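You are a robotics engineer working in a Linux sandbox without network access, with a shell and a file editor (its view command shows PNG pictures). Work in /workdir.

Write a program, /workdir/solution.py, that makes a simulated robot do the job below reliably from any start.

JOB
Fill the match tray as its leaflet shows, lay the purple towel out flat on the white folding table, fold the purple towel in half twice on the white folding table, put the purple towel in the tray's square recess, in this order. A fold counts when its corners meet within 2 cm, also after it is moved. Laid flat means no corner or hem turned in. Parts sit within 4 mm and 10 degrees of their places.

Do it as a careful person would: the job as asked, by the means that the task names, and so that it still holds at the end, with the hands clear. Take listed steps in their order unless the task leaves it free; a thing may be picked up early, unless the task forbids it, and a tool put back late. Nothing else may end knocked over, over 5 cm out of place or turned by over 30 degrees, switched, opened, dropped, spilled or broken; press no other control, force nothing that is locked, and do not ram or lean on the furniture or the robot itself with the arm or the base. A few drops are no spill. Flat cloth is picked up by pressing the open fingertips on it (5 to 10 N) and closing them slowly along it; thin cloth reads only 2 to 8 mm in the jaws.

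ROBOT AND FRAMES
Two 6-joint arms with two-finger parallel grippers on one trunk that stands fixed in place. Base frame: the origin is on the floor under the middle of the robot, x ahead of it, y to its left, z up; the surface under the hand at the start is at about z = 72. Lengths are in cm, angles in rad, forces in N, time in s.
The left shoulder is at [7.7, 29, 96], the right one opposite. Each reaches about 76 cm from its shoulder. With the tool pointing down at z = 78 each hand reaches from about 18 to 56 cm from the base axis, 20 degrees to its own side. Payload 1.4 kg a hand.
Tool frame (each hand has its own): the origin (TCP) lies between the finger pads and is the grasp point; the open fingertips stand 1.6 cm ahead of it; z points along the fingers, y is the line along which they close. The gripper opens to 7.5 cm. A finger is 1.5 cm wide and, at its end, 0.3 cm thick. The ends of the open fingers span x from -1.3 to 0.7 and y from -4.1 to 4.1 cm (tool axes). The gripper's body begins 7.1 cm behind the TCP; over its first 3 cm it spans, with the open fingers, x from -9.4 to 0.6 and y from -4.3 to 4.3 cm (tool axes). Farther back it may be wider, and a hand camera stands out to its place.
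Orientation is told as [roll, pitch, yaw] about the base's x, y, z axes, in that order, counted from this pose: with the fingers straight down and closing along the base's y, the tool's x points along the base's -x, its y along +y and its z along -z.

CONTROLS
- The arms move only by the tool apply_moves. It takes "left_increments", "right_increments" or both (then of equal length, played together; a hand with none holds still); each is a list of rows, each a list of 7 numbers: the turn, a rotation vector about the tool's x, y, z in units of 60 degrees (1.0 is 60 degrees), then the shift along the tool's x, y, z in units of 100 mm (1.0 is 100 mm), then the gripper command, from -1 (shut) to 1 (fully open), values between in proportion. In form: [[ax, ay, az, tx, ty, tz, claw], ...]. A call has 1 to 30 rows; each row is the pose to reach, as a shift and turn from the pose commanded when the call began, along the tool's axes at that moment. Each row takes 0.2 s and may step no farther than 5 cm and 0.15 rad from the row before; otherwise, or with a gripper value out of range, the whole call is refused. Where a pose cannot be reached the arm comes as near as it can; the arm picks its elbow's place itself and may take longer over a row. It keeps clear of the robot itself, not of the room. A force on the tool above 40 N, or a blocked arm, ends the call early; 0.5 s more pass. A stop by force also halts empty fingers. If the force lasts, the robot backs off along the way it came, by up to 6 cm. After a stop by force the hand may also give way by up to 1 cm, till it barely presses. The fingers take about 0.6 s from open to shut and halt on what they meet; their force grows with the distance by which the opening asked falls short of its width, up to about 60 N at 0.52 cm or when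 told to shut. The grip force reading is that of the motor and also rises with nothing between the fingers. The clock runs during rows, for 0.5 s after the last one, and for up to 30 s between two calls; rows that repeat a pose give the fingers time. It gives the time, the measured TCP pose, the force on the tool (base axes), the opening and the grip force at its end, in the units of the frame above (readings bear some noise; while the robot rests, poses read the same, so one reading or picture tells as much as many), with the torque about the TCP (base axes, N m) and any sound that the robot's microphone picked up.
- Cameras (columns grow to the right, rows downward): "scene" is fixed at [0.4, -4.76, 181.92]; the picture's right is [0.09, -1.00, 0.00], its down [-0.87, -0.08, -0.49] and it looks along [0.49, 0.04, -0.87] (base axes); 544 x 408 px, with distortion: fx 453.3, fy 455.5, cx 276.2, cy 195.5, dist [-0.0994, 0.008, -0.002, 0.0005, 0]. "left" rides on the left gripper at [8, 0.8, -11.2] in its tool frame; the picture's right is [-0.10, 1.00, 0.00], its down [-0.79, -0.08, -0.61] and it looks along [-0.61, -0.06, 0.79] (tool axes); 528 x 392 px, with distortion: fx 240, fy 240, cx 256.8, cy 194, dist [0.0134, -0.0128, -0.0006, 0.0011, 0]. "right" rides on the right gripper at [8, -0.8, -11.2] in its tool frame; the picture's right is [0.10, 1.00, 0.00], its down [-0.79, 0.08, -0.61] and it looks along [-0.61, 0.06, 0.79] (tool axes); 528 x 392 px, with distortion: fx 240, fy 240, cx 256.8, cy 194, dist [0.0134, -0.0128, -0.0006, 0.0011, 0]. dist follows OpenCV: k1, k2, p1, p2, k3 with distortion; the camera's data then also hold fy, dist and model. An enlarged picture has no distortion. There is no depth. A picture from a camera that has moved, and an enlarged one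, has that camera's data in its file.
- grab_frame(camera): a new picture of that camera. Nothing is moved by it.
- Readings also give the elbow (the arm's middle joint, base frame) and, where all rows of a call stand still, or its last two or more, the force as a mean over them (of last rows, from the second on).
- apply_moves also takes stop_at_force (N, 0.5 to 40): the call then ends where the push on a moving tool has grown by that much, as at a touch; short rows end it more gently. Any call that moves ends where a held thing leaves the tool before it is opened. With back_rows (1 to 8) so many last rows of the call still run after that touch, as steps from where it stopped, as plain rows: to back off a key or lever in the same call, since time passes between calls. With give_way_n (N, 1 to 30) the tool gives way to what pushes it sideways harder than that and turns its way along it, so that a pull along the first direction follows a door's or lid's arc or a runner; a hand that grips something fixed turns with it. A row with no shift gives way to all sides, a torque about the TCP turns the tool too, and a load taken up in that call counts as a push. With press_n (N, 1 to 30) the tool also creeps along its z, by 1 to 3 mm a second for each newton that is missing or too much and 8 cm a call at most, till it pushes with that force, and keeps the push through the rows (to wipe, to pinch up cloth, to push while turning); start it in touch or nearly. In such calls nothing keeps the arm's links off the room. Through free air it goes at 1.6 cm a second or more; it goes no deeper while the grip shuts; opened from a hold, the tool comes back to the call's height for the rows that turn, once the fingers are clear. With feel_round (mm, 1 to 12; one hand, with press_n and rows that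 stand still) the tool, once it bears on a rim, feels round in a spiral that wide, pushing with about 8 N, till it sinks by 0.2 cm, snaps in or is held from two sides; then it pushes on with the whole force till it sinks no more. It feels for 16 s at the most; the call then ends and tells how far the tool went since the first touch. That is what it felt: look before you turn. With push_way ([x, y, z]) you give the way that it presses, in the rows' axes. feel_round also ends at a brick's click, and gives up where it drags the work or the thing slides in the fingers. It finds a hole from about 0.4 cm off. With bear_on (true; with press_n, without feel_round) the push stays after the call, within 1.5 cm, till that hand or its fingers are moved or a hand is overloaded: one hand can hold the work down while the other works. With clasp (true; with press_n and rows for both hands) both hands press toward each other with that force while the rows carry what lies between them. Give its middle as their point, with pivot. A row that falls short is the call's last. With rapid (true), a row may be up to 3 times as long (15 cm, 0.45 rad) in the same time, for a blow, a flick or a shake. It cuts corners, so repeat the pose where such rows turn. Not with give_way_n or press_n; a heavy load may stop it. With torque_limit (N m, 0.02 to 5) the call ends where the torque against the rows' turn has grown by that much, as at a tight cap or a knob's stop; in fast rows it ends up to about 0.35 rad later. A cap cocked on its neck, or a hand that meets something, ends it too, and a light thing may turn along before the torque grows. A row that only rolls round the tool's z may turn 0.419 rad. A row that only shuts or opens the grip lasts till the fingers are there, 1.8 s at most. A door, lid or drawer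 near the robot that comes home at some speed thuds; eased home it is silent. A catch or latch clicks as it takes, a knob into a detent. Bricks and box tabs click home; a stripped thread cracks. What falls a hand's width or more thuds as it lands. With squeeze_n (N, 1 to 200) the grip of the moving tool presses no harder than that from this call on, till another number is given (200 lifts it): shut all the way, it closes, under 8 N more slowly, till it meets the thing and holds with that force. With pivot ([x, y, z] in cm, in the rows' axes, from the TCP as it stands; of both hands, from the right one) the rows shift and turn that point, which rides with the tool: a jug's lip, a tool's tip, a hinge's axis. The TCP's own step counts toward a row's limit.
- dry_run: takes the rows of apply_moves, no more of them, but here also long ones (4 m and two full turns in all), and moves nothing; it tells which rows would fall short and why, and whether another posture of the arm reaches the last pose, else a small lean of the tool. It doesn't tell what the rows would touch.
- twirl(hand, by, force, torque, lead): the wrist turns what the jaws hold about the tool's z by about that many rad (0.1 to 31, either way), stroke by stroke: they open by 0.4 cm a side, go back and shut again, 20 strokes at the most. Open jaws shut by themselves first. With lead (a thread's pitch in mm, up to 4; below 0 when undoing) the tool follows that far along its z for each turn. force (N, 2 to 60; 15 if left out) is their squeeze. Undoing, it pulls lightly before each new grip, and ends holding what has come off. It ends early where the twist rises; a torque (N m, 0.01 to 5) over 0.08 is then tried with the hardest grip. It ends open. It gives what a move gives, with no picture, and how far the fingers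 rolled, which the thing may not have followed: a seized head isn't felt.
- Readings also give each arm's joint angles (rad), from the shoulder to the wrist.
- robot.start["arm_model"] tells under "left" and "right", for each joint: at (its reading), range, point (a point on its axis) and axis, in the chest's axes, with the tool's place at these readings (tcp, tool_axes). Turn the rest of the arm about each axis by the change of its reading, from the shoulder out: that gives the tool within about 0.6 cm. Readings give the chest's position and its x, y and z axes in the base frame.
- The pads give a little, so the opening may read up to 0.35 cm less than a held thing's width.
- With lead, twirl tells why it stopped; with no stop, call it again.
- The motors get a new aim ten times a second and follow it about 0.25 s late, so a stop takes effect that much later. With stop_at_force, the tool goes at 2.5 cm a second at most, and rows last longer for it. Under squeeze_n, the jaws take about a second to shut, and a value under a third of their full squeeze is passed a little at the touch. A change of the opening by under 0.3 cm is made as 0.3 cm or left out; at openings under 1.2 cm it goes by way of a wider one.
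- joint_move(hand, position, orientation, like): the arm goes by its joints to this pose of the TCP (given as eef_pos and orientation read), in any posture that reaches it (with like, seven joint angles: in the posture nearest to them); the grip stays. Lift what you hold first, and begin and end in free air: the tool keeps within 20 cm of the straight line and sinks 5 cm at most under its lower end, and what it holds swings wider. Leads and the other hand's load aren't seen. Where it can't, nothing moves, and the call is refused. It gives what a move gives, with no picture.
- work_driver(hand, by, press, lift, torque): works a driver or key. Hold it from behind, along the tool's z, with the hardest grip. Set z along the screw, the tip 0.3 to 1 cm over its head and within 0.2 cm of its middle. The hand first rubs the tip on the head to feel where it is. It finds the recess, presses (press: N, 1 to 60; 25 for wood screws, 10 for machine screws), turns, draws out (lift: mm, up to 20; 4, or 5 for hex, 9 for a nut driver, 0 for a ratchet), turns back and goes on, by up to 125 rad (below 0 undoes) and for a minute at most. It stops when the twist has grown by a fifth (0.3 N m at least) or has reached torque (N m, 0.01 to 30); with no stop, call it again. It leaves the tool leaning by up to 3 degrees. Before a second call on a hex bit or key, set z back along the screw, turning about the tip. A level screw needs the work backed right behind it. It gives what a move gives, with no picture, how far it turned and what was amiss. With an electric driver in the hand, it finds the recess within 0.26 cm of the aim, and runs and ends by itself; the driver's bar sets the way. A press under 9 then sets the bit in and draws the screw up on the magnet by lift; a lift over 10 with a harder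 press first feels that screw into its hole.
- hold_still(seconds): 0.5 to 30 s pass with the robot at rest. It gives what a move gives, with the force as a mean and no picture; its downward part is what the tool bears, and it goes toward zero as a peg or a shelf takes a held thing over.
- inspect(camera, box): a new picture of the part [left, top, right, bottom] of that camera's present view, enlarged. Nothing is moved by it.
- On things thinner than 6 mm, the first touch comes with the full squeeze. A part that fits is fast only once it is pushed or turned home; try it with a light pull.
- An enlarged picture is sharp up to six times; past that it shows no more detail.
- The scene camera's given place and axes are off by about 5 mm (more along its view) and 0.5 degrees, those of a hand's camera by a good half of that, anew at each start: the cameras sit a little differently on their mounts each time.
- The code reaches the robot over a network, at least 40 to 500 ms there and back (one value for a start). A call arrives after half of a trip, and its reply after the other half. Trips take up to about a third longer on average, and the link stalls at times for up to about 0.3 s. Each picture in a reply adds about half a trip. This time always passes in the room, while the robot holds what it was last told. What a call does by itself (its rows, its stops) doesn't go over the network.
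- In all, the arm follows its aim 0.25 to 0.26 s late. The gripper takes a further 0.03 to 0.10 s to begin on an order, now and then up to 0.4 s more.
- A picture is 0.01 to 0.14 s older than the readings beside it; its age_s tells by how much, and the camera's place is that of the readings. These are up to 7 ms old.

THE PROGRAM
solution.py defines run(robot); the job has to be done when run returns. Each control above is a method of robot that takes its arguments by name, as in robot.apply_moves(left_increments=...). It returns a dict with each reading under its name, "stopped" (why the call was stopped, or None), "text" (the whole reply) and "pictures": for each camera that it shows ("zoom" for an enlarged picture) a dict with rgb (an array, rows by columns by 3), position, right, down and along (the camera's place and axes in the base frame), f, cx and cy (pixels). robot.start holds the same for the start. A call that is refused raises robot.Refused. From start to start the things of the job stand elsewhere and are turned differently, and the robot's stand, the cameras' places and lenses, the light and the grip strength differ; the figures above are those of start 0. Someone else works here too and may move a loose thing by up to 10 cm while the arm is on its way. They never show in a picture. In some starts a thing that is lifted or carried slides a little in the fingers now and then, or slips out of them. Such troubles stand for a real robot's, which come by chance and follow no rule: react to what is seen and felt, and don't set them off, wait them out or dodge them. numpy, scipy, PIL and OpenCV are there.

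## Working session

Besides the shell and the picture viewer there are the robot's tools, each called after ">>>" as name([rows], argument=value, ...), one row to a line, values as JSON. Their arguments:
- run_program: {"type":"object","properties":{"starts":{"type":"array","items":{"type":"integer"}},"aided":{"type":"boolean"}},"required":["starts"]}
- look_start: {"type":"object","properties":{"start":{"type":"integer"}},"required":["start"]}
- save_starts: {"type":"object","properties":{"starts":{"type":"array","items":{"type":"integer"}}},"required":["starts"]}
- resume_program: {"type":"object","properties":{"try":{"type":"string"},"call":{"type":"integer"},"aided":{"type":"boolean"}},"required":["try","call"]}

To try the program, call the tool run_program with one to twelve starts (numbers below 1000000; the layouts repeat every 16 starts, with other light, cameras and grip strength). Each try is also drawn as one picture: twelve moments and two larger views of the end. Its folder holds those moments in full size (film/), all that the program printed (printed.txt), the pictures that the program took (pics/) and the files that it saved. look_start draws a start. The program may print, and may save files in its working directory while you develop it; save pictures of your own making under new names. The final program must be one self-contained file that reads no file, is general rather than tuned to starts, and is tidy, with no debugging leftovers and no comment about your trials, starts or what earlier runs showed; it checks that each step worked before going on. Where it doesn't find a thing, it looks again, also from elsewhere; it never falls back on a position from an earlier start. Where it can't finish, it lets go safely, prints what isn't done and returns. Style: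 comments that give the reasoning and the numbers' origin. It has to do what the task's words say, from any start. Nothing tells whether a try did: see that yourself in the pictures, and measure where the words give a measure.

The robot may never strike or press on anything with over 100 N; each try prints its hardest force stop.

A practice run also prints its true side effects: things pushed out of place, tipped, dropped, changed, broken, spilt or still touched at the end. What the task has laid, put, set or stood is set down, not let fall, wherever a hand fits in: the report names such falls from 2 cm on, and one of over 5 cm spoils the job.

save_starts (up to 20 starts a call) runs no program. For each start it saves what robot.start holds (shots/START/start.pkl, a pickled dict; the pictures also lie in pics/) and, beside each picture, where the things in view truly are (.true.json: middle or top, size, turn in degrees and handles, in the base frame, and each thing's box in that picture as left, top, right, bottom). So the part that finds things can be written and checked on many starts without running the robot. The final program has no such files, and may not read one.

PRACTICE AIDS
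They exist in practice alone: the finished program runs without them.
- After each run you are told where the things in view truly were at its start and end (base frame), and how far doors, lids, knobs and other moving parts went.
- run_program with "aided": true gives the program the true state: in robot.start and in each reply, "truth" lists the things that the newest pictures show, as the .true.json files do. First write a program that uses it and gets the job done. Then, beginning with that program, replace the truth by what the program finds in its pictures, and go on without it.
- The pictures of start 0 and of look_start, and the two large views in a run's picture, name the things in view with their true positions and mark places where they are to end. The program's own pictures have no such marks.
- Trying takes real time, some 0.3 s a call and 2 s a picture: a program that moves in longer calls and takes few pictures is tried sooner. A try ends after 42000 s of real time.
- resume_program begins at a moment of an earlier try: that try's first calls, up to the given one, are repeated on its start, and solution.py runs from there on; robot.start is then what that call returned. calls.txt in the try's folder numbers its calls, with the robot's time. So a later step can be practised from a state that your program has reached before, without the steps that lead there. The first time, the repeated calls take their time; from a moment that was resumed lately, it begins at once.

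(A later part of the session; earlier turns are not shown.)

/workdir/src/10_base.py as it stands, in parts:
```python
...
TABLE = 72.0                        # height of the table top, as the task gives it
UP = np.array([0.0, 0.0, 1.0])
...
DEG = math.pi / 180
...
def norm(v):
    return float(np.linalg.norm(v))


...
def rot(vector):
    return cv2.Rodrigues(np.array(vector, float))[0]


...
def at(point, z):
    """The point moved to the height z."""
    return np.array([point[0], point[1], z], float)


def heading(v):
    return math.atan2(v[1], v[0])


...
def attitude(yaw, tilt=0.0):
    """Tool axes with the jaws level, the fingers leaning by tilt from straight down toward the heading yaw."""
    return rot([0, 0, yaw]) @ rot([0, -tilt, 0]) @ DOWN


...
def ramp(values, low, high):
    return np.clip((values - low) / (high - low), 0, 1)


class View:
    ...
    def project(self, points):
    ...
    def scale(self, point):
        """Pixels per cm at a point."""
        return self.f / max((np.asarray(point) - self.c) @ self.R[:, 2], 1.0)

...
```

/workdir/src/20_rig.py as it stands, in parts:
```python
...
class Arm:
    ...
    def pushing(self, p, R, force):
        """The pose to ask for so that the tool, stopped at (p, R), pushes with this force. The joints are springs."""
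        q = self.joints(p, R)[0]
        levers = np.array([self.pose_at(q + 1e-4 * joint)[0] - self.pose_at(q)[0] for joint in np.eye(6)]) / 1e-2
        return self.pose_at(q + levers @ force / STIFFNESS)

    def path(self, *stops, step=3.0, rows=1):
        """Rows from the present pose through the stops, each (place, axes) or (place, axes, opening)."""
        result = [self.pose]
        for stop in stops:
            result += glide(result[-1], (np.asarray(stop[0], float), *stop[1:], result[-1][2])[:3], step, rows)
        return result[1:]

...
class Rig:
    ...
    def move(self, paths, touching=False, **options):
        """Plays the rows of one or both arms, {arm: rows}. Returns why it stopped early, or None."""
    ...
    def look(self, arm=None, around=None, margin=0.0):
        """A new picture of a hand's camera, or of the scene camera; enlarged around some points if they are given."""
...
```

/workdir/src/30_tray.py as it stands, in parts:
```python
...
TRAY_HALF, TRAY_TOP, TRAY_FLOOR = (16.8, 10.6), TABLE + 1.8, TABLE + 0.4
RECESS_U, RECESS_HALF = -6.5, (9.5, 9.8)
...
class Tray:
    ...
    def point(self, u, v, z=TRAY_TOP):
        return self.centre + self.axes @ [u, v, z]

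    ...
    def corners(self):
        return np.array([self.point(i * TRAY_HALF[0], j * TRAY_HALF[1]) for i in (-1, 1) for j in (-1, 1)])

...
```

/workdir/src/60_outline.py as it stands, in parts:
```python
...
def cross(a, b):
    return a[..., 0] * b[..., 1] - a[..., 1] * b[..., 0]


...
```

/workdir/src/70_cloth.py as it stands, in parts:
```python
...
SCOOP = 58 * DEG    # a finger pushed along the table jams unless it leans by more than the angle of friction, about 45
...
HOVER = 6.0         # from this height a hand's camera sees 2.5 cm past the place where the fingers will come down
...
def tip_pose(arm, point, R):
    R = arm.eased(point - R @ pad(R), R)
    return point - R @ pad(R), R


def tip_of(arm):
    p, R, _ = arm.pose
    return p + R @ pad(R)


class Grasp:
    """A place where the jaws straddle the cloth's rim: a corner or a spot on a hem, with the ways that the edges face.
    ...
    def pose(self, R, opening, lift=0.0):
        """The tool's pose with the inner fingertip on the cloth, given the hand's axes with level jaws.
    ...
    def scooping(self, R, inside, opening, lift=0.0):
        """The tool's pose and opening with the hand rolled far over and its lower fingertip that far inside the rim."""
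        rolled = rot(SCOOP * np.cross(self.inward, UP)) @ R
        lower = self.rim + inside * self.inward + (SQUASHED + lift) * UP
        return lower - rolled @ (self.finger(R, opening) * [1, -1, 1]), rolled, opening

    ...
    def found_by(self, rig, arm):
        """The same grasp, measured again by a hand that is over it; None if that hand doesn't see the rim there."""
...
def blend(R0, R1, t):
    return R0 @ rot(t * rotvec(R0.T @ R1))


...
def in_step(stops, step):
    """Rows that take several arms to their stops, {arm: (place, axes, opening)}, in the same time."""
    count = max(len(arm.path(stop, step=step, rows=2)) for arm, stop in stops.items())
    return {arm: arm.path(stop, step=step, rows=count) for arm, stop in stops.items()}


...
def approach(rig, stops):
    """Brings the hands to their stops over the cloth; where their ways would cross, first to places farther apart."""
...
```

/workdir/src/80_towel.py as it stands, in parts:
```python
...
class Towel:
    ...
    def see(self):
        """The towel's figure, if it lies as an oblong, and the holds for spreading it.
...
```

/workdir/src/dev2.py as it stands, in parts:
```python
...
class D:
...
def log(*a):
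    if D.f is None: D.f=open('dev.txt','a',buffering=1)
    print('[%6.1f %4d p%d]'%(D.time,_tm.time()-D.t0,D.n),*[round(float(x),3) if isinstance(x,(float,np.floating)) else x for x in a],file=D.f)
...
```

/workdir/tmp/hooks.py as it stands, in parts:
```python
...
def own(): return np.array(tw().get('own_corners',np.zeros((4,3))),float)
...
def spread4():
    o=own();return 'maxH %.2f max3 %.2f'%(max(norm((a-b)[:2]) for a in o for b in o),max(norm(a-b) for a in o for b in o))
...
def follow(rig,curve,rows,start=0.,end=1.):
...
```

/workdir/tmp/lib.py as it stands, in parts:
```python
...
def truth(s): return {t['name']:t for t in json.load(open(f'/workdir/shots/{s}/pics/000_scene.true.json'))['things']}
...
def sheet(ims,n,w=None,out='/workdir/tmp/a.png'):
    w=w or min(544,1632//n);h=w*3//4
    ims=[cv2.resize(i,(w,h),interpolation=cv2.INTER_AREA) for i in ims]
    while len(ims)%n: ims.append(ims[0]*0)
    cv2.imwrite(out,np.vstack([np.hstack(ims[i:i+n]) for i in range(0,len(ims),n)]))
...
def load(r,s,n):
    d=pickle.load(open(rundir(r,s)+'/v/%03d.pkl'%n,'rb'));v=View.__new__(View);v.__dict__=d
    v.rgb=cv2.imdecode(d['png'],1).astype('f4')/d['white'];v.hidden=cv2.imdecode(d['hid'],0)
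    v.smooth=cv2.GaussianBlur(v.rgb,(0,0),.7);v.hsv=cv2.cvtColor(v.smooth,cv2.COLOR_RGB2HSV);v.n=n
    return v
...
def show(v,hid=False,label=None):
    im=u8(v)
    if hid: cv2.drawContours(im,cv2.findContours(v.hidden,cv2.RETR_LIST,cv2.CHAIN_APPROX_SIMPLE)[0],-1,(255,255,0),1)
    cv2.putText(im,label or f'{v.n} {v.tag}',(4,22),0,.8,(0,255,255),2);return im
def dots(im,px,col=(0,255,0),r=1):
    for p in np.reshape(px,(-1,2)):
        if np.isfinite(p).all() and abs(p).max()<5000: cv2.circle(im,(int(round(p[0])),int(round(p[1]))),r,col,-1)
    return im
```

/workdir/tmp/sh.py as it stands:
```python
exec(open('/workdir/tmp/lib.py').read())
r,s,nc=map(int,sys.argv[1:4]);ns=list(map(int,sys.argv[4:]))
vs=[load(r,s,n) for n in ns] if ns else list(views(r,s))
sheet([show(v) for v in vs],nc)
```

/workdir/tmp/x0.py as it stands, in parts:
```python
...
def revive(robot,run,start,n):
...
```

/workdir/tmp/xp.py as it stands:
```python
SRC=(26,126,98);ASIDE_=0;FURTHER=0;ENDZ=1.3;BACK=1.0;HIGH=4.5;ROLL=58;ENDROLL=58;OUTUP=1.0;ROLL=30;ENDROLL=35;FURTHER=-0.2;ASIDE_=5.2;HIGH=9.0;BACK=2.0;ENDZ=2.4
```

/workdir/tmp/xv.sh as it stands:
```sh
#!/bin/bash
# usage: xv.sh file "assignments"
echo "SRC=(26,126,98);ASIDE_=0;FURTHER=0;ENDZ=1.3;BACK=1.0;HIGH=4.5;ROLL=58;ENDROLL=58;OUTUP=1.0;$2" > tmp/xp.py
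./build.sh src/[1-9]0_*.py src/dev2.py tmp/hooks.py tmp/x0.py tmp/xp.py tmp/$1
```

View /workdir/tmp/a.png

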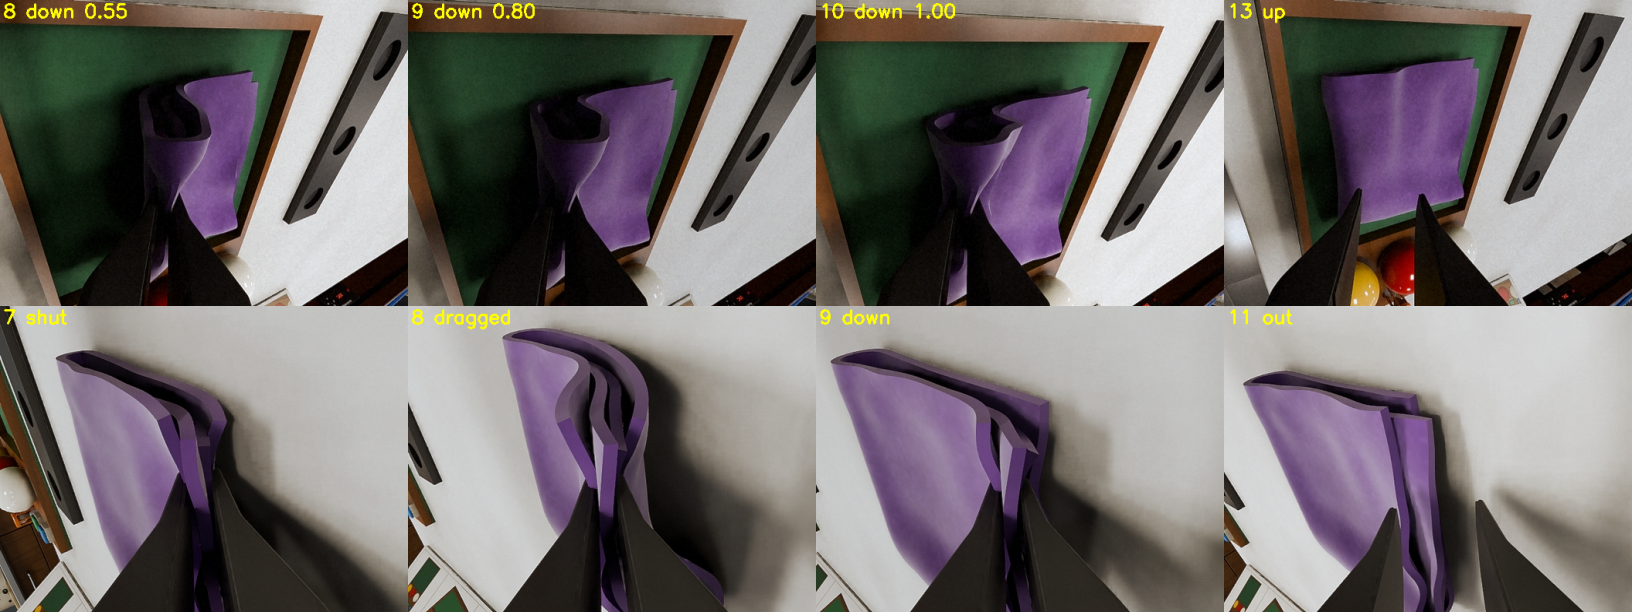

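```bash
cd /workdir; cat > tmp/x9.py <<'E'

def pk(label,arm=None,pic=False):
    if pic: D.tag=label;D.rig.look(arm,[own().mean(0),tip_of(arm)],4 if pic==1 else 8);D.tag=''
    else: D.rig.look(arm)
    o=own()[ORDER];log('RES',label.ljust(10),*(np.round(q-o[3]*[1,1,0]-[0,0,72.3],1) for q in o[:3]),'A',o[3],spread4()[:9],*(['tip',tip_of(arm),'gap',arm.gap] if arm else []))
SHOTS=False
def experiment(robot):
    global ORDER
    w=revive(robot,*SRC);w.folds=2;rig=w.rig;arm=rig.arms['left'];tray=w.table.tray
    fig,_=w.see();ORDER=np.argsort(-own()[:,2]);pk('start')
    yaw=heading(fig.ahead);R0,R1=attitude(yaw-60*DEG),attitude(TURN*DEG-60*DEG)
    approach(rig,{arm:(*tip_pose(arm,fig.middle+6*UP,R0),6.)})
    mv=lambda q,R,s=.5:rig.move(in_step({arm:(*tip_pose(arm,q,R),6.)},s),touching=True)
    mv(fig.middle+3.5*UP,R0,1.5);mv(fig.middle+1.1*UP,R0)
    goal=tray.point(-5,27+ROOM+6.5,TABLE)
    mv(goal+1.1*UP,R1,1.0);mv(goal+6*UP,R1,1.5);w.middle=goal
    fig,_=w.see();pk('turned')
    arm=rig.arms['right']
    g=Grasp(fig.corners[-1,-1],[-fig.left,-fig.ahead],4,ASIDE_)
    turn=rot([0,0,tray.yaw-heading(fig.ahead)])
    end=Grasp(tray.point(RECESS_U+1,0,TRAY_FLOOR)+turn@(g.point-fig.middle),[turn@s for s in g.sides],4,ASIDE_)
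    R=attitude(heading(fig.ahead),0);last=attitude(tray.yaw,0)
    approach(rig,{arm:(*g.pose(R,4.0,HOVER),4.0)})
    g=g.found_by(rig,arm)
    rig.move({arm:arm.path(*(g.scooping(R,-1.2,4.0,lift) for lift in (3.5,0.6)),step=1.6)})
    p,rolled,_=g.scooping(R,-1.2,4.0)
    rig.move({arm:[(*arm.pushing(p,rolled,-force*UP),4.0) for force in (0,1.5,3)]},touching=True)
    touch=np.clip(arm.pose[0][2]-p[2],-0.4,0.4);pk('touch',arm,True)
    def go(rows): rig.move({arm:[(*arm.pushing(p,axes,-1.5*UP),op) for p,axes,op in rows]},True,squeeze_n=200)
    shut=lambda deep,ops:[(*g.scooping(R,deep-max(op,1.1)*math.cos(SCOOP),max(op,1.1),touch)[:2],op) for op in ops]
    go([g.scooping(R,i,4.0,touch) for i in np.linspace(-1.2,DEEP-4*math.cos(SCOOP),6)]+shut(DEEP,(*np.linspace(4.0,1.6,8)[1:],0,0,0)));pk('shut',arm,True)
    if MORE:
        low=DEEP-1.1*math.cos(SCOOP)
        go([g.scooping(R,low,op,touch) for op in (1.6,2.2,2.8,3.2,3.2)]);pk('reopen',arm,True)
        go([g.scooping(R,i,3.2,touch) for i in np.linspace(low,low+MORE,6)]);pk('further',arm,True)
        go([(*g.scooping(R,low+MORE,max(op,1.1),touch)[:2],op) for op in (2.8,2.4,2,1.6,0,0,0)]);pk('shut2',arm,True)
    origin,R0=tip_of(arm),arm.pose[1]
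    bite=1.0+MORE
    R1=rot(ROLL*DEG*np.cross(end.inward,UP))@last
    goal=end.rim+bite*end.inward+ENDZ*UP
    length=norm(goal-origin)
    knots=np.array([origin,origin-length/4*g.inward,goal+length/2*end.inward,goal])
    def curve(t):
        place=np.array([(1-t)**3,3*t*(1-t)**2,3*t*t*(1-t),t**3])@knots
        gone=norm((place-origin)[:2]);rise=min(1.,gone/3,norm((place-goal)[:2])/5)
        return {arm:(at(place,place[2]+rise*(TABLE+HIGH-place[2])),blend(R0,R1,ramp(t,.1,.75)))}
    for a,b,n in (0,.15,8),(.15,.5,14),(.5,.85,14),(.85,1.,8):
        follow(rig,curve,n,a,b);pk('t=%.2f'%b,arm,2)
    p,R,_=arm.pose;way=math.copysign(1,R[:,1]@end.inward)*R[:,1]
    rig.move({arm:[(p+(op-arm.gap)/2*way,R,op) for op in (1.5,2.0,2.5,3.0,3.0)]},touching=True);pk('open',arm)
    p=p+(3-.9)/2*way
    rig.move({arm:arm.path((p-(bite+1.2)*end.inward+OUTUP*UP,R,3.0),step=.6)},touching=True);pk('out',arm)
    rig.move({arm:arm.path((p-(bite+1.7)*end.inward+7*UP,R,3.0),step=1.5)});pk('up',arm,2)
    print('ok')
E
tmp/xv.sh x9.py "TURN=90;ROOM=7.5;ASIDE_=3.0;DEEP=2.8;MORE=1.5;ROLL=55;ENDZ=1.4;OUTUP=0.5"
```

```text
(no output)
```

>>> resume_program(try="026_start126", call=370, aided=true)

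```text
start 126: the program ran to its end; ended at 671 s after 45 calls; force stops 0; side effects: none; picture: runs/039_start126/film.png
truly, at the start (base frame, cm): red match ball middle [25.8, -6.2, 75.8], turned -91.0 degrees; yellow match ball middle [31.8, 10.3, 75.1], turned 172.0 degrees; white match ball middle [41.8, -6.6, 75.8], turned -91.0 degrees; blue match chalk middle [36.6, 1.8, 73.3], turned 53.0 degrees; green match chalk middle [28.7, -13.5, 73.3], turned -35.0 degrees; sand shot timer middle [51.8, -15.1, 74.5], turned 147.0 degrees; capped tip pick middle [41.8, 6.4, 74.1], turned -138.0 degrees; round tip shaper middle [22.9, -15.4, 73.5], turned -80.0 degrees; purple towel middle [59.9, -3.4, 73.9], its own corners [[53.7, -4.0, 72.3], [58.5, -11.6, 72.3], [62.0, -11.4, 72.9], [65.7, 10.0, 72.8]], 39% lying open; white folding table top [54.0, 30.0, 72.0], turned -90.0 degrees; tray's square recess top [33.0, -29.9, 72.4], turned -90.0 degrees; black ball rest middle [33.8, -6.4, 72.6], turned -91.0 degrees; wooden match tray middle [39.5, -29.9, 72.9], turned -90.0 degrees
truly, at the end (base frame, cm): red match ball middle [46.3, -29.9, 75.9], turned 150.0 degrees; yellow match ball middle [46.3, -36.9, 75.9], turned 52.0 degrees; white match ball middle [46.3, -22.9, 75.9], turned -106.0 degrees; blue match chalk middle [53.3, -21.4, 73.7], turned 0.0 degrees; green match chalk middle [53.3, -25.8, 73.7], turned 0.0 degrees; sand shot timer middle [53.4, -30.1, 74.9], turned 89.0 degrees; capped tip pick middle [53.3, -34.1, 74.5], turned 114.0 degrees; round tip shaper middle [53.2, -38.3, 73.9], turned 115.0 degrees; purple towel middle [33.5, -29.3, 73.8], its own corners [[28.4, -37.0, 74.3], [26.8, -35.5, 73.3],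 [27.3, -34.5, 73.1], [27.9, -34.2, 72.7]], 27% lying open; white folding table top [54.0, 30.0, 72.0], turned -90.0 degrees; tray's square recess top [33.0, -29.9, 72.4], turned -90.0 degrees; wooden match tray middle [39.5, -29.9, 72.9], turned -90.0 degrees; green t-shirt middle [36.9, 62.0, 75.5], its own corners (two of the hem, then the upper outer ends) [[28.8, 62.5, 72.2], [36.4, 64.3, 72.1], [38.5, 52.2, 72.1], [30.8, 69.3, 72.3]], the middle of its top edge [46.1, 56.7, 72.2], 17% lying open; black ball rest middle [33.8, -6.4, 72.6], turned -91.0 degrees
ok
```

```bash
cd /workdir; grep RES $(ls -d runs/*/|tail -1)dev.txt | cut -c22-170; python3 tmp/sh.py 39 126 4 3 7 8 9 10 11 12 13 14 15 16 19; ls runs/039*/v | wc -l
```

```text
start      [-0.4 -0.6  1.8] [0.4 0.8 0.8] [1.  0.1 0.5] A [30.  27.1 72.3] maxH 1.61
turned     [ 0.7 -0.5  1.8] [-0.9  0.3  0.8] [-0.3  0.9  0.5] A [28.4  5.5 72.3] maxH 1.79
touch      [ 0.7 -0.5  1.8] [-0.9  0.3  0.8] [-0.3  0.9  0.5] A [28.4  5.5 72.3] maxH 1.79 tip [30.75  5.56 73.86] gap 3.95
shut       [ 0.4 -0.8  2.8] [-1.4 -0.2  1.3] [-0.9  0.4  0.8] A [29.   7.5 72.3] maxH 1.90 tip [31.25  8.36 72.94] gap 0.8
 reopen     [ 0.1 -1.6  1.7] [-1.4 -0.2  0.7] [-0.7  0.5  0.4] A [28.7  7.9 72.3] maxH 2.25 tip [31.23  8.9  73.7 ] gap 3.25
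 further    [-0.2 -1.6  1.8] [-1.6 -0.3  0.7] [-0.9  0.4  0.4] A [29.   8.7 72.3] maxH 2.12 tip [31.51  9.77 73.59] gap 3.25
 shut2      [-0.2 -1.3  2.6] [-1.6 -0.2  1.1] [-0.9  0.4  0.6] A [28.8  9.3 72.3] maxH 1.84 tip [31.28  9.84 72.96] gap 0.88
 t=0.15     [-0.3 -1.1  5.8] [-1.8  0.   4.4] [-1.   0.4  3.1] A [28.5  4.2 75.3] maxH 1.86 tip [31.01  4.83 76.11] gap 0.88
 t=0.50     [-0.5 -1.2  5.8] [-1.6 -0.7  3.2] [-1.   0.1  2.8] A [28.5 -8.7 74.9] maxH 1.75 tip [30.67 -7.82 76.43] gap 0.84
 t=0.85     [-0.4 -1.4  5.9] [-1.4 -1.   3.2] [-0.9 -0.2  2.9] A [ 28.5 -25.7  74.9] maxH 1.72 tip [ 30.38 -24.81  76.49] gap 0.84
 t=1.00     [-0.2 -1.9  3.5] [-1.4 -1.3  1.1] [-0.8 -0.4  0.7] A [ 28.3 -34.2  72.7] maxH 1.91 tip [ 30.32 -33.71  74.03] gap 0.84
 open       [ 0.2 -2.4  2.7] [-1.2 -1.2  1.1] [-0.8 -0.2  0.8] A [ 28.  -34.2  72.7] maxH 2.42 tip [ 30.22 -32.96  74.79] gap 3.04
 out        [ 0.5 -2.8  2. ] [-1.1 -1.3  1. ] [-0.6 -0.3  0.8] A [ 27.9 -34.2  72.7] maxH 2.84 tip [ 30.35 -36.85  75.29] gap 3.04
 up         [ 0.5 -2.8  2. ] [-1.1 -1.3  1. ] [-0.6 -0.3  0.8] A [ 27.9 -34.2  72.7] maxH 2.84 tip [ 30.44 -37.38  81.63] gap 3.04
19Traceback (most recent call last):
  File "/workdir/tmp/sh.py", line 3, in <module>
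    vs=[load(r,s,n) for n in ns] if ns else list(views(r,s))
        ~~~~^^^^^^^
  File "<string>", line 17, in load
FileNotFoundError: [Errno 2] No such file or directory: '/workdir/runs/039_start126/v/019.pkl'
```

View /workdir/tmp/a.png

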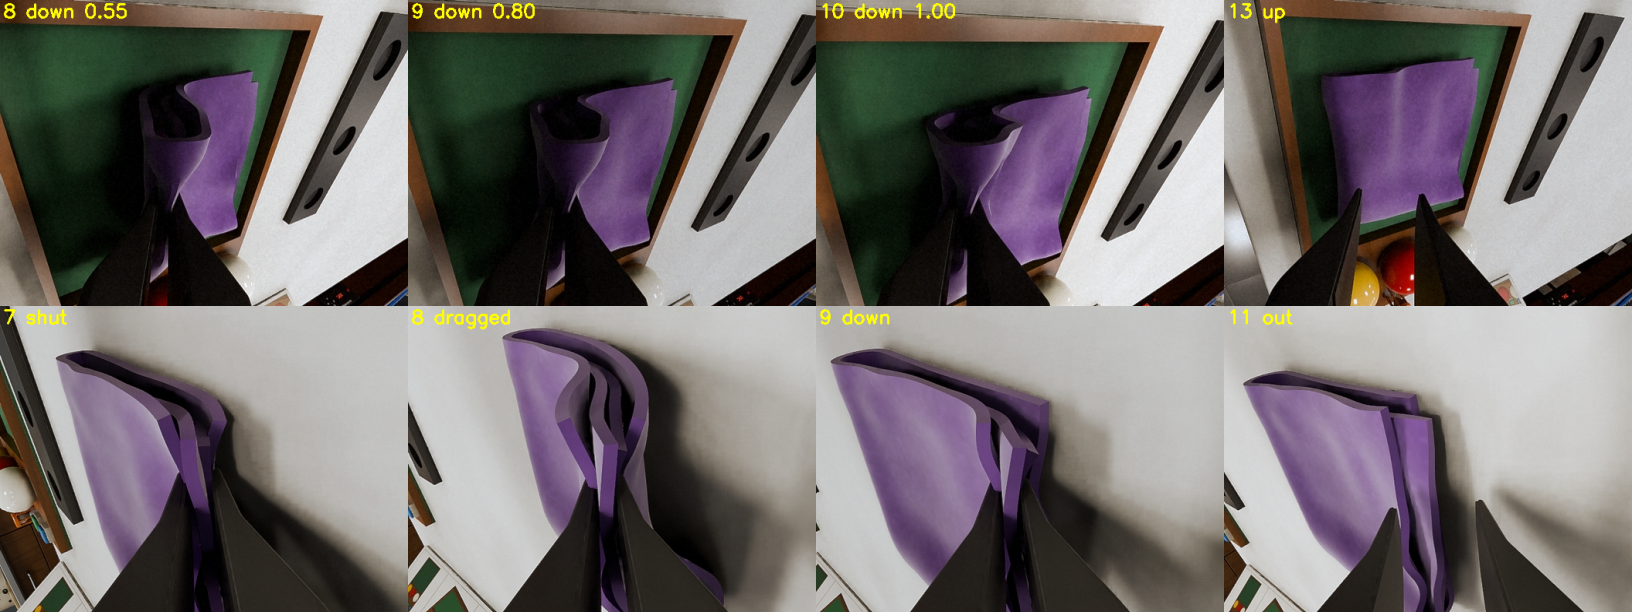

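```bash
cd /workdir; python3 tmp/sh.py 39 126 4 5 7 8 9 10 11 12 13 14 15 16 18
```

```text
(no output)
```

View /workdir/tmp/a.png

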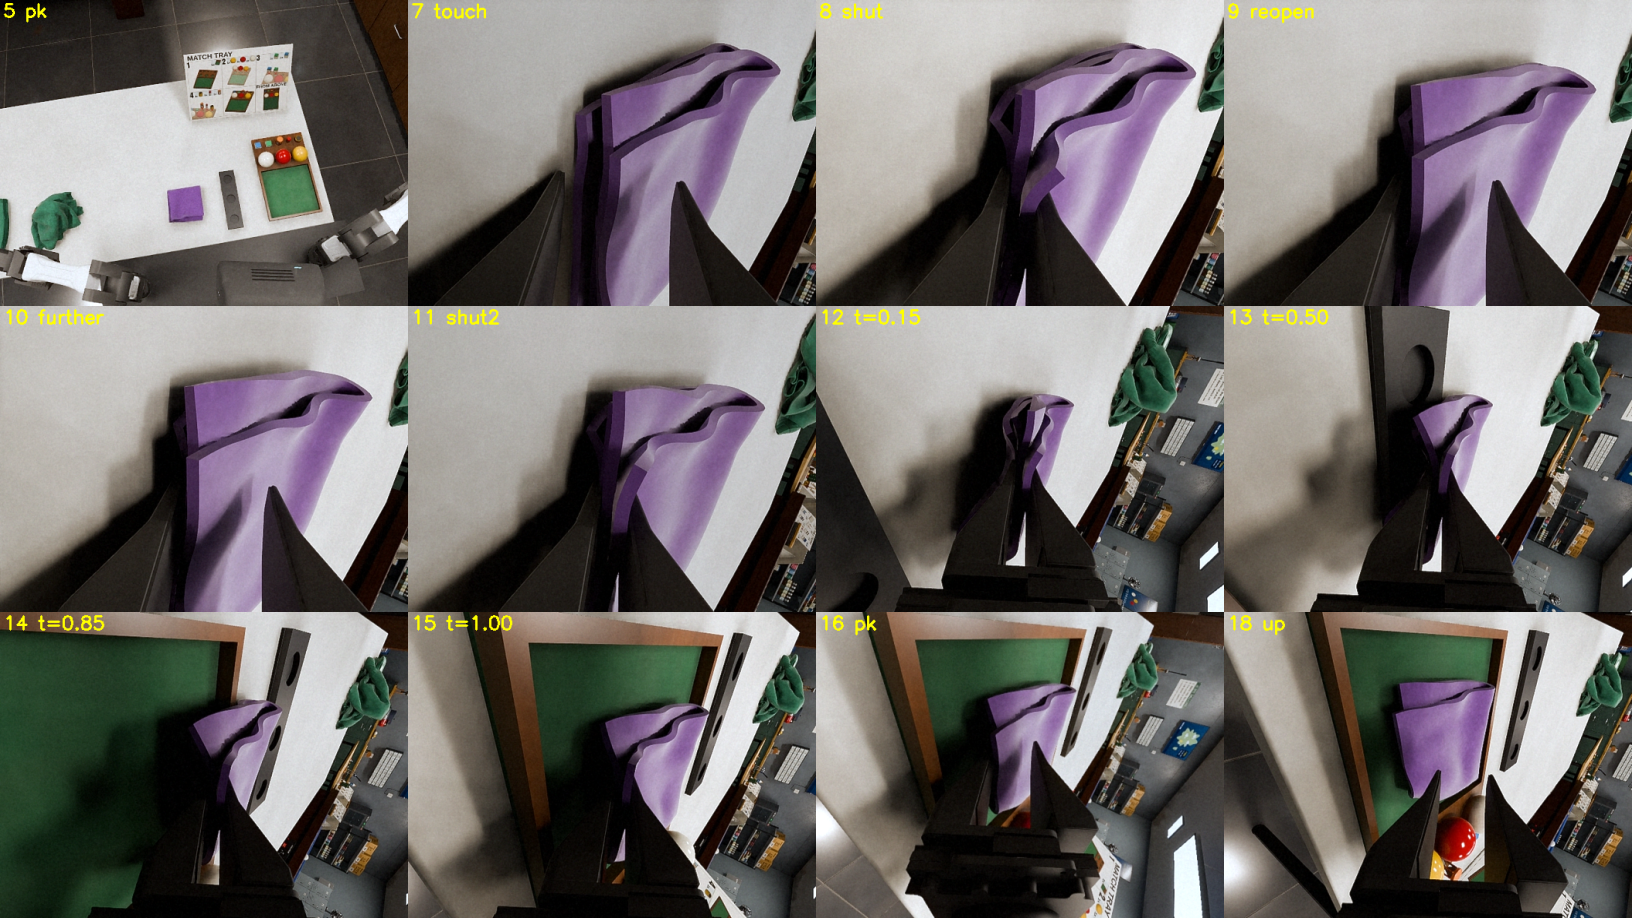

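```bash
cd /workdir; cat tmp/fo.py; python3 tmp/fo.py 026 $(ls -d runs/026_* | sed 's/.*start//') | cut -c1-200; cat tmp/fe.py
```

```text
# fo.py RUN starts: corner offsets after each fold / stow, in the towel's axes (ahead,left), relative to the bottom near-right corner
import sys,re,numpy as np
np.set_printoptions(precision=1,suppress=True,linewidth=200,floatmode='fixed',sign=' ')
for s in sys.argv[2:]:
    L=open(f'/workdir/runs/{sys.argv[1]}_start{s}/dev.txt').read().split('\n');last=None;n=0;pend=False
    for i,l in enumerate(L):
        if '] fold True' in l: pend=True;n+=1
        if 'TRUE open' in l or 'CORNERS' in l:
            o=np.array(eval(re.search(r'(\[\[.*\]\])',l)[1]));op=float(l.split('open')[1].split()[0])
            if op>0.93:
                m=o.mean(0);e=[o[1]-o[0],o[2]-o[1]];a=max([k*x for x in e for k in(1,-1)],key=lambda x:x[0]);a=a/np.linalg.norm(a);lf=np.cross([0,0,1],a);A=np.array([a,lf,[0,0,1]])
                idx={(i,j):int((o@(i*a+j*lf)).argmax()) for i in(1,-1) for j in(1,-1)};order=[idx[-1,-1],idx[1,-1],idx[1,1],idx[-1,1]];n=0;o0=o
            elif pend or 'CORNERS' in l:
                p=(o[order]-[0,0,72.3])@A.T
                if n==1: print(s,'fold1 R',p[1]-p[0],'L',p[2]-p[3],'moved',((o-o0)[order]@A.T)[[0,3],:2].ravel())
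                else: print(s,'  fold2' if pend else '  later',*(q-p[0]*[1,1,0] for q in p),'max %.2f'%max(np.hypot(*(x-y)[:2]) for x in p for y in p))
            pend=False
112   later [ 0.0  0.0  0.0] [25.0 -4.4  0.1] [ 18.7  19.4   0.0] [  6.4  24.9   0.1] max 34.65
115 fold1 R [ 0.2  0.5  2.2] L [ 0.3 -0.1  0.6] moved [ 0.6 -0.2  0.4 -0.1]
115 fold1 R [ 0.2  0.5  2.2] L [ 0.3 -0.1  0.6] moved [ 0.6 -0.2  0.4 -0.1]
115 fold1 R [ 0.1  0.6  0.6] L [ 0.6  0.4  1.4] moved [-0.3  0.2  0.8  0.5]
115 fold1 R [ 0.1  0.6  0.6] L [ 0.6  0.4  1.4] moved [-0.3  0.2  0.8  0.5]
115   fold2 [ 0.0  0.0  2.3] [ 0.8  1.2  1.4] [ 0.2  0.2  0.9] [-0.2 -0.1  0.0] max 1.70
115   later [ 0.0  0.0  2.3] [ 0.8  1.2  1.4] [ 0.2  0.2  0.9] [-0.2 -0.1  0.0] max 1.70
115   later [ 0.0  0.0  2.6] [ 0.5  1.8  1.8] [ 0.2  1.4  1.3] [-0.1  1.0  0.4] max 1.88
115   later [ 0.0  0.0  2.6] [ 0.5  1.8  1.8] [ 0.2  1.4  1.3] [-0.1  1.0  0.4] max 1.88
115   later [ 0.0  0.0  2.6] [ 0.5  1.8  1.8] [ 0.2  1.4  1.3] [-0.1  1.0  0.4] max 1.88
116 fold1 R [-1.0  0.8  1.2] L [ 0.2  0.0  0.6] moved [ 0.7 -0.1  0.0 -0.2]
116 fold1 R [-1.0  0.8  1.2] L [ 0.2  0.0  0.6] moved [ 0.7 -0.1  0.0 -0.2]
116   fold2 [ 0.0  0.0  1.9] [-0.6  1.1  1.0] [-0.5  0.7  0.5] [-0.5  0.5  0.0] max 1.29
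116   later [ 0.0  0.0  1.9] [-0.6  1.1  1.0] [-0.5  0.7  0.5] [-0.5  0.5  0.0] max 1.29
116   later [ 0.0  0.0  2.3] [ 0.1  1.9  1.5] [ 0.2  1.6  0.9] [ 0.1  1.4  0.4] max 1.92
116   later [ 0.0  0.0  2.3] [ 0.1  1.9  1.5] [ 0.2  1.6  0.9] [ 0.1  1.4  0.4] max 1.92
116   later [ 0.0  0.0  2.3] [ 0.1  1.9  1.5] [ 0.2  1.6  0.9] [ 0.1  1.4  0.4] max 1.92
117 fold1 R [-0.4  0.4  0.8] L [ 0.1  0.1  1.0] moved [ 0.2  0.1  0.2  0.1]
117 fold1 R [-0.4  0.4  0.8] L [ 0.1  0.1  1.0] moved [ 0.2  0.1  0.2  0.1]
118 fold1 R [-0.9  1.1  0.3] L [ 0.1  0.3  1.5] moved [ 1.1 -0.2  0.5 -0.1]
118 fold1 R [-0.9  1.1  0.3] L [ 0.1  0.3  1.5] moved [ 1.1 -0.2  0.5 -0.1]
118   fold2 [ 0.0  0.0  2.4] [-0.6  0.6  1.7] [-0.3  0.6  1.0] [-0.4  0.3  0.0] max 0.86
118   later [ 0.0  0.0  0.7] [-0.1  1.0  0.0] [-10.3 -15.4   0.8] [-10.0 -16.2   0.0] max 19.83
119 fold1 R [-0.5  0.7  1.0] L [ 0.3  0.5  0.6] moved [ 0.4 -0.4  0.5  0.2]
119 fold1 R [-0.5  0.7  1.0] L [ 0.3  0.5  0.6] moved [ 0.4 -0.4  0.5  0.2]
121 fold1 R [ 0.6  0.8  2.0] L [ 0.8  0.2  0.8] moved [ 0.6 -0.3  0.3  0.1]
121 fold1 R [ 0.6  0.8  2.0] L [ 0.8  0.2  0.8] moved [ 0.6 -0.3  0.3  0.1]
121 fold1 R [-0.7  1.5  0.4] L [ 0.7  0.6  0.7] moved [ 0.5 -0.2 -0.5 -0.3]
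121 fold1 R [-0.7  1.5  0.4] L [ 0.7  0.6  0.7] moved [ 0.5 -0.2 -0.5 -0.3]
121   fold2 [ 0.0  0.0  1.7] [ 0.2  0.9  1.1] [ 0.5  1.2  0.5] [-0.2  0.5  0.0] max 1.31
121   later [ 0.0  0.0  1.7] [ 0.2  0.9  1.1] [ 0.5  1.2  0.5] [-0.2  0.5  0.0] max 1.31
121   later [ 0.0  0.0  1.9] [ 0.6  1.9  1.5] [ 0.9  2.0  0.9] [ 0.3  1.3  0.4] max 2.17
121   later [ 0.0  0.0  1.9] [ 0.6  1.9  1.5] [ 0.9  2.0  0.9] [ 0.3  1.3  0.4] max 2.17
121   later [ 0.0  0.0  1.9] [ 0.6  1.9  1.5] [ 0.9  2.0  0.9] [ 0.3  1.3  0.4] max 2.17
123 fold1 R [-1.1  1.0  1.0] L [ 0.1  0.3  0.7] moved [ 1.0 -0.3  0.6 -0.0]
123 fold1 R [-1.1  1.0  1.0] L [ 0.1  0.3  0.7] moved [ 1.0 -0.3  0.6 -0.0]
123 fold1 R [-1.3  1.2  1.4] L [ 0.3  0.2  0.6] moved [ 0.5 -0.2  0.7 -0.1]
123 fold1 R [-1.3  1.2  1.4] L [ 0.3  0.2  0.6] moved [ 0.5 -0.2  0.7 -0.1]
124 fold1 R [-0.5  0.5  0.4] L [ 0.2 -0.2  1.0] moved [ 0.3 -0.0  0.4 -0.1]
124 fold1 R [-0.5  0.5  0.4] L [ 0.2 -0.2  1.0] moved [ 0.3 -0.0  0.4 -0.1]
124   fold2 [ 0.0  0.0  2.4] [-0.2  1.1  1.8] [-0.0  1.2  0.7] [-0.3  1.3  0.1] max 1.33
124   later [ 0.0  0.0  2.4] [-0.2  1.1  1.8] [-0.0  1.2  0.7] [-0.3  1.3  0.1] max 1.33
124   later [ 0.0  0.0  2.7] [ 0.3  1.6  2.1] [ 0.7  2.1  1.2] [ 0.3  1.9  0.5] max 2.19
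124   later [ 0.0  0.0  2.7] [ 0.3  1.6  2.1] [ 0.7  2.1  1.2] [ 0.3  1.9  0.5] max 2.19
124   later [ 0.0  0.0  2.7] [ 0.3  1.6  2.1] [ 0.7  2.1  1.2] [ 0.3  1.9  0.5] max 2.19
125 fold1 R [-0.4  0.5  1.0] L [ 0.4  0.2  0.5] moved [ 0.7 -0.3 -0.3 -0.2]
125 fold1 R [-0.4  0.5  1.0] L [ 0.4  0.2  0.5] moved [ 0.7 -0.3 -0.3 -0.2]
125 fold1 R [ 0.2  0.3  1.2] L [ 0.2 -0.6  0.6] moved [ 0.3 -0.3  0.5  0.1]
125 fold1 R [ 0.2  0.3  1.2] L [ 0.2 -0.6  0.6] moved [ 0.3 -0.3  0.5  0.1]
125   fold2 [ 0.0  0.0  1.7] [ 0.8  1.6  1.0] [ 1.0  0.9  0.5] [ 0.8  1.2  0.0] max 1.81
125   later [ 0.0  0.0  1.7] [ 0.8  1.6  1.0] [ 1.0  0.9  0.5] [ 0.8  1.2  0.0] max 1.81
125   later [ 0.0  0.0  1.7] [ 0.9  1.7  1.0] [ 1.1  1.0  0.6] [ 0.9  1.2  0.0] max 1.94
125   later [ 0.0  0.0  1.9] [ 1.0  2.9  1.5] [ 1.3  2.6  1.0] [ 0.9  2.9  0.4] max 3.04
125   later [ 0.0  0.0  1.9] [ 1.0  2.9  1.5] [ 1.3  2.6  1.0] [ 0.9  2.9  0.4] max 3.04
125   later [ 0.0  0.0  1.9] [ 1.0  2.9  1.5] [ 1.3  2.6  1.0] [ 0.9  2.9  0.4] max 3.04
126 fold1 R [ 0.4  0.4  1.4] L [ 0.9  0.4  0.7] moved [ 0.6  0.2  1.3  0.2]
126 fold1 R [ 0.4  0.4  1.4] L [ 0.9  0.4  0.7] moved [ 0.6  0.2  1.3  0.2]
126   fold2 [ 0.0  0.0  1.8] [ 0.7  1.4  0.8] [ 1.4  0.8  0.5] [ 0.4  0.6  0.0] max 1.62
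126   later [ 0.0  0.0  1.8] [ 0.7  1.4  0.8] [ 1.4  0.8  0.5] [ 0.4  0.6  0.0] max 1.62
126   later [ 0.0  0.0  2.2] [ 1.0  2.3  1.4] [ 1.6  2.2  0.9] [ 0.9  2.1  0.4] max 2.71
126   later [ 0.0  0.0  2.2] [ 1.0  2.3  1.4] [ 1.6  2.2  0.9] [ 0.9  2.1  0.4] max 2.71
126   later [ 0.0  0.0  2.2] [ 1.0  2.3  1.4] [ 1.6  2.2  0.9] [ 0.9  2.1  0.4] max 2.71
import sys,re,numpy as np
np.set_printoptions(precision=1,suppress=True,linewidth=220,floatmode='fixed',sign=' ')
V=lambda s:[np.array(list(map(float,m.replace(',',' ').split()))) for m in re.findall(r'\[([-\d. ,]+)\]',s[20:])]
rows=[]
for s in sys.argv[2:]:
    L=open(f'/workdir/runs/{sys.argv[1]}_start{s}/dev.txt').read().split('\n')
    for i,l in enumerate(L):
        if '] fold True' not in l: continue
        j=max(k for k in range(i) if 'TRUE open' in L[k]);o0=np.array(eval(re.search(r'(\[\[.*\]\])',L[j])[1]))
        if float(L[j].split('open')[1].split()[0])<.93: continue
        k=min(k for k in range(i,len(L)) if 'TRUE open' in L[k]);o=np.array(eval(re.search(r'(\[\[.*\]\])',L[k])[1]))
        e=[o0[1]-o0[0],o0[2]-o0[1]];a=max([k*x for x in e for k in(1,-1)],key=lambda x:x[0]);a=a/np.linalg.norm(a);lf=np.cross([0,0,1],a);A=np.array([a,lf,[0,0,1]])
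        idx={(p,q):int((o0@(p*a+q*lf)).argmax()) for p in(1,-1) for q in(1,-1)};seg=L[j:i]
        pre=np.array(eval(re.search(r'(\[\[.*\]\])',[x for x in seg if '  own' in x][-1])[1]))
        pl=[x for x in seg if '] pinch [' in x][0]
        for side,q in(('right',-1),('left',1)):
            fb=[V(x) for x in seg if 'found_by '+side in x]
            pin=[x for x in seg if 'pinch '+side[0]+' inner' in x];rel=[x for x in seg if 'release '+side[0] in x][0]
            g=lambda x:[float(v) for v in re.findall(r'(?:inner|z|gap) (-?[\d.]+)',x)]
            out=A@(o[idx[1,q]]-o[idx[-1,q]]);t=re.search(r"'%s', \((-?\d+), (-?\d+)\)"%side,pl).groups()
            f=lambda v:A@v[2] if len(v)>2 else np.full(3,np.nan)
            rows.append((side,s,out,f(fb[0]),f(fb[-1]),A@(o[idx[-1,q]]-pre[idx[-1,q]]),A@(pre[idx[1,q]]-pre[idx[-1,q]]),g(pin[-2])[0],g(pin[-1])[0],g(pin[-1])[-1],g(rel)[:2],t))
for r in sorted(rows,key=lambda r:(r[0],r[2][0])): print(r[0][0],r[1],'out',r[2],'pick',r[3],'tgt',r[4],'botmoved',r[5][:2],'flap',r[6][[0,2]],'bite',*r[7:])
```

```bash
cd /workdir; cat > tmp/res.py <<'E'
# res.py runs: y offsets (C-D, B-D, A-D) and x offsets by stage
import sys,re,glob,numpy as np
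for r in sys.argv[1:]:
    d=glob.glob(f'/workdir/runs/{int(r):03d}_*/')[0];print(r,[l for l in open(d+'solution.py') if l.startswith('SRC=')][0].split('OUTUP=1.0;')[-1].strip())
    out=[]
    for l in open(d+'dev.txt'):
        if ' RES ' not in l: continue
        l=l.split(' RES ')[1];v=[np.array(m.split(),float) for m in re.findall(r'\[([-\d. ]+)\]',l)]
        D,C,B=v[:3];out.append('%s y %.1f %.1f %.1f x %.1f %.1f %.1f'%(l.split('[')[0].strip(),C[1]-D[1],B[1]-D[1],-D[1],C[0]-D[0],B[0]-D[0],-D[0]))
    print('   '+' | '.join(o for i,o in enumerate(out) if i==0 or o.split(' y ')[1][:12]!=out[i-1].split(' y ')[1][:12] or i==len(out)-1))
E
python3 tmp/res.py 28 29 30 34 35 36 37 38
```

```text
Traceback (most recent call last):
  File "/workdir/tmp/res.py", line 4, in <module>
    d=glob.glob(f'/workdir/runs/{int(r):03d}_*/')[0];print(r,[l for l in open(d+'solution.py') if l.startswith('SRC=')][0].split('OUTUP=1.0;')[-1].strip())
                                                             ~~~~~~~~~~~~~~~~~~~~~~~~~~~~~~~~~~~~~~~~~~~~~~~~~~~~~~~~~~^^^
IndexError: list index out of range
```

```bash
cd /workdir; sed -i "s/if l.startswith('SRC=')\]\[0\]/if 'SRC=' in l or 'ASIDE_=' in l[:30]][:1].__repr__()[:-4]/" tmp/res.py; python3 tmp/res.py 28 29 30 34 35 36 37 38
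```

```text
28 
   start y 1.4 0.7 0.6 x 0.8 1.4 0.4 | scooped y 1.4 0.8 0.5 x 0.8 1.4 0.4 | t=0.15 y 1.6 1.0 0.8 x 1.0 1.5 0.6 | t=0.30 y 1.7 1.1 0.8 x 1.0 1.5 0.6 | t=0.70 y 1.8 1.3 1.0 x 0.9 1.6 0.7 | t=0.85 y 1.7 1.3 0.9 x 1.1 1.7 0.8 | t=0.93 y 1.5 1.0 0.9 x 1.3 1.8 1.0 | t=1.00 y 1.8 1.6 1.5 x 1.2 1.7 0.9 | open 1.7 y 1.8 1.5 1.5 x 1.3 1.8 1.0 | open 2.2 y 1.9 1.6 1.5 x 1.2 1.8 1.0 | open 2.8 y 1.9 1.7 1.6 x 1.3 1.9 1.1 | open 3.5 y 2.0 1.8 1.7 x 1.3 1.9 1.1 | up y 2.0 1.8 1.7 x 1.3 1.9 1.1
29 ROLL=45;ENDROLL=45;FURTHER=0.5
   start y 1.4 0.7 0.6 x 0.8 1.4 0.4 | scooped y 1.4 0.7 0.5 x 0.8 1.3 0.4 | t=0.15 y 1.7 1.0 0.8 x 1.0 1.6 0.6 | t=0.85 y 1.9 1.5 1.1 x 1.1 1.7 0.9 | t=1.00 y 2.0 1.8 1.4 x 1.3 1.9 1.1 | down y 2.1 1.8 1.6 x 1.3 1.8 1.0 | open y 2.1 1.9 1.6 x 1.2 1.8 1.0 | up y 2.1 1.9 1.6 x 1.2 1.8 1.0
30 ROLL=45;ENDROLL=45;FURTHER=0.5;ASIDE_=2.5
   start y 1.4 0.7 0.6 x 0.8 1.4 0.4 | scooped y 1.6 0.9 0.7 x 1.3 1.7 0.8 | t=0.15 y 1.7 1.1 0.9 x 1.1 1.7 0.8 | t=0.85 y 1.7 1.5 1.0 x 0.8 1.5 0.7 | t=1.00 y 1.7 1.6 1.1 x 0.8 1.4 0.7 | down y 1.7 1.8 1.3 x 0.8 1.4 0.7 | open y 1.6 1.6 1.1 x 0.9 1.5 0.8 | up y 1.6 1.6 1.1 x 0.9 1.5 0.8
34 ROLL=30;ENDROLL=50;FURTHER=1.0;ASIDE_=3.5;HIGH=8.5;BACK=3.5
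   start y 1.4 0.7 0.6 x 0.8 1.4 0.4 | scooped y 1.5 0.8 0.6 x 1.0 1.5 0.5 | t=0.15 y 1.5 1.0 0.8 x 1.0 1.7 0.7 | t=0.85 y 1.5 1.0 0.3 x 0.8 1.5 0.6 | t=1.00 y 1.5 1.1 0.4 x 0.9 1.5 0.6 | down y 1.8 1.9 1.3 x 0.8 1.4 0.5 | open y 1.6 1.7 1.1 x 0.9 1.5 0.6 | out y 1.7 1.8 1.2 x 0.9 1.5 0.6 | up y 1.7 1.8 1.2 x 0.9 1.5 0.6
35 ROLL=58;ENDROLL=58;FURTHER=0.5;ASIDE_=3.0;HIGH=4.0;BACK=0.8
   start y 1.4 0.7 0.6 x 0.8 1.4 0.4 | scooped y 1.6 0.9 0.7 x 1.1 1.6 0.7 | t=0.15 y 1.8 1.2 1.1 x 1.2 1.7 0.8 | t=0.85 y 2.1 2.0 1.7 x 1.1 1.7 0.8 | t=1.00 y 2.1 1.9 1.5 x 1.2 1.6 0.9 | down y 2.1 2.0 1.7 x 1.2 1.7 0.9 | open y 2.1 1.9 1.6 x 1.2 1.7 0.9 | up y 2.1 1.9 1.6 x 1.2 1.7 0.9
36 ROLL=30;ENDROLL=30;FURTHER=-0.2;ASIDE_=3.5;HIGH=8.5;BACK=2.0;ENDZ=2.2
   start y 1.4 0.7 0.6 x 0.8 1.4 0.4 | scooped y 1.5 0.8 0.7 x 1.1 1.6 0.6 | t=0.15 y 1.5 0.9 0.7 x 1.1 1.7 0.8 | t=1.00 y 1.4 1.1 0.2 x 0.8 1.5 0.6 | down 0.30 y 1.6 1.3 0.6 x 0.9 1.6 0.7 | down 0.55 y 1.7 1.4 0.6 x 1.0 1.6 0.7 | down 0.80 y 1.8 1.5 0.7 x 1.0 1.6 0.7 | down 1.00 y 1.7 1.5 0.7 x 1.0 1.6 0.7 | open y 1.8 1.5 0.7 x 1.0 1.6 0.7 | out y 1.7 1.4 0.7 x 1.0 1.6 0.7 | up y 1.7 1.4 0.7 x 1.0 1.6 0.7
37 ROLL=30;ENDROLL=35;FURTHER=-0.2;ASIDE_=1.7;HIGH=8.5;BACK=1.8;ENDZ=2.4
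   start y 1.4 0.7 0.6 x 0.8 1.4 0.4 | scooped y 1.6 1.3 1.2 x 1.3 2.1 1.1 | t=0.15 y 1.1 1.6 1.3 x 0.8 2.3 1.3 | t=1.00 y 1.5 2.2 1.3 x 0.6 1.8 0.9 | down 0.50 y 1.8 2.6 1.7 x 0.6 1.8 0.9 | down 1.00 y 1.7 2.4 1.5 x 0.7 1.8 0.9 | open y 1.7 2.2 1.5 x 0.7 1.8 0.9 | out y 1.7 2.1 1.4 x 0.7 1.8 0.9 | up y 1.7 2.1 1.4 x 0.7 1.8 0.9
38 ROLL=30;ENDROLL=35;FURTHER=-0.2;ASIDE_=5.2;HIGH=9.0;BACK=2.0;ENDZ=2.4
   start y 1.4 0.7 0.6 x 0.8 1.4 0.4 | scooped y 1.4 0.7 0.5 x 0.9 1.4 0.4 | t=0.15 y 1.7 1.1 0.8 x 1.0 1.6 0.7 | t=1.00 y 1.9 1.5 0.9 x 1.0 1.7 0.8 | down 0.50 y 2.1 1.9 1.4 x 1.1 1.6 0.8 | up y 2.1 1.9 1.4 x 1.1 1.6 0.8
```

```bash
cd /workdir; cat > tmp/cu.py <<'E'
exec(open('/workdir/tmp/lib.py').read())
def closeups(run,kinds):
    for d in sorted(glob.glob('/workdir/runs/%03d_*'%run)):
        s=int(d.split('start')[-1])
        for f in sorted(glob.glob(d+'/v/*.pkl')):
            if pickle.load(open(f,'rb'))['tag'] in kinds:
                v=load(run,s,int(f[-7:-4]));v.s=s;v.own=np.array(v.truth['purple towel']['own_corners']);yield v
if __name__=='__main__':
    ims=[]
    for v in closeups(26,sys.argv[1].split(',')):
        im=show(v,label='%d/%d %s'%(v.s,v.n,v.tag));dots(im,v.project(v.own+.27*UP),r=3);ims.append(im)
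    print(len(ims),v.c,v.scale(v.own[0]));sheet(ims[:int(sys.argv[3])],int(sys.argv[2]))
E
python3 tmp/cu.py "fold2 hand,stowed hand" 4 12
```

```text
12 [ 19.04 -26.15  98.89] 42.14710350818983
```

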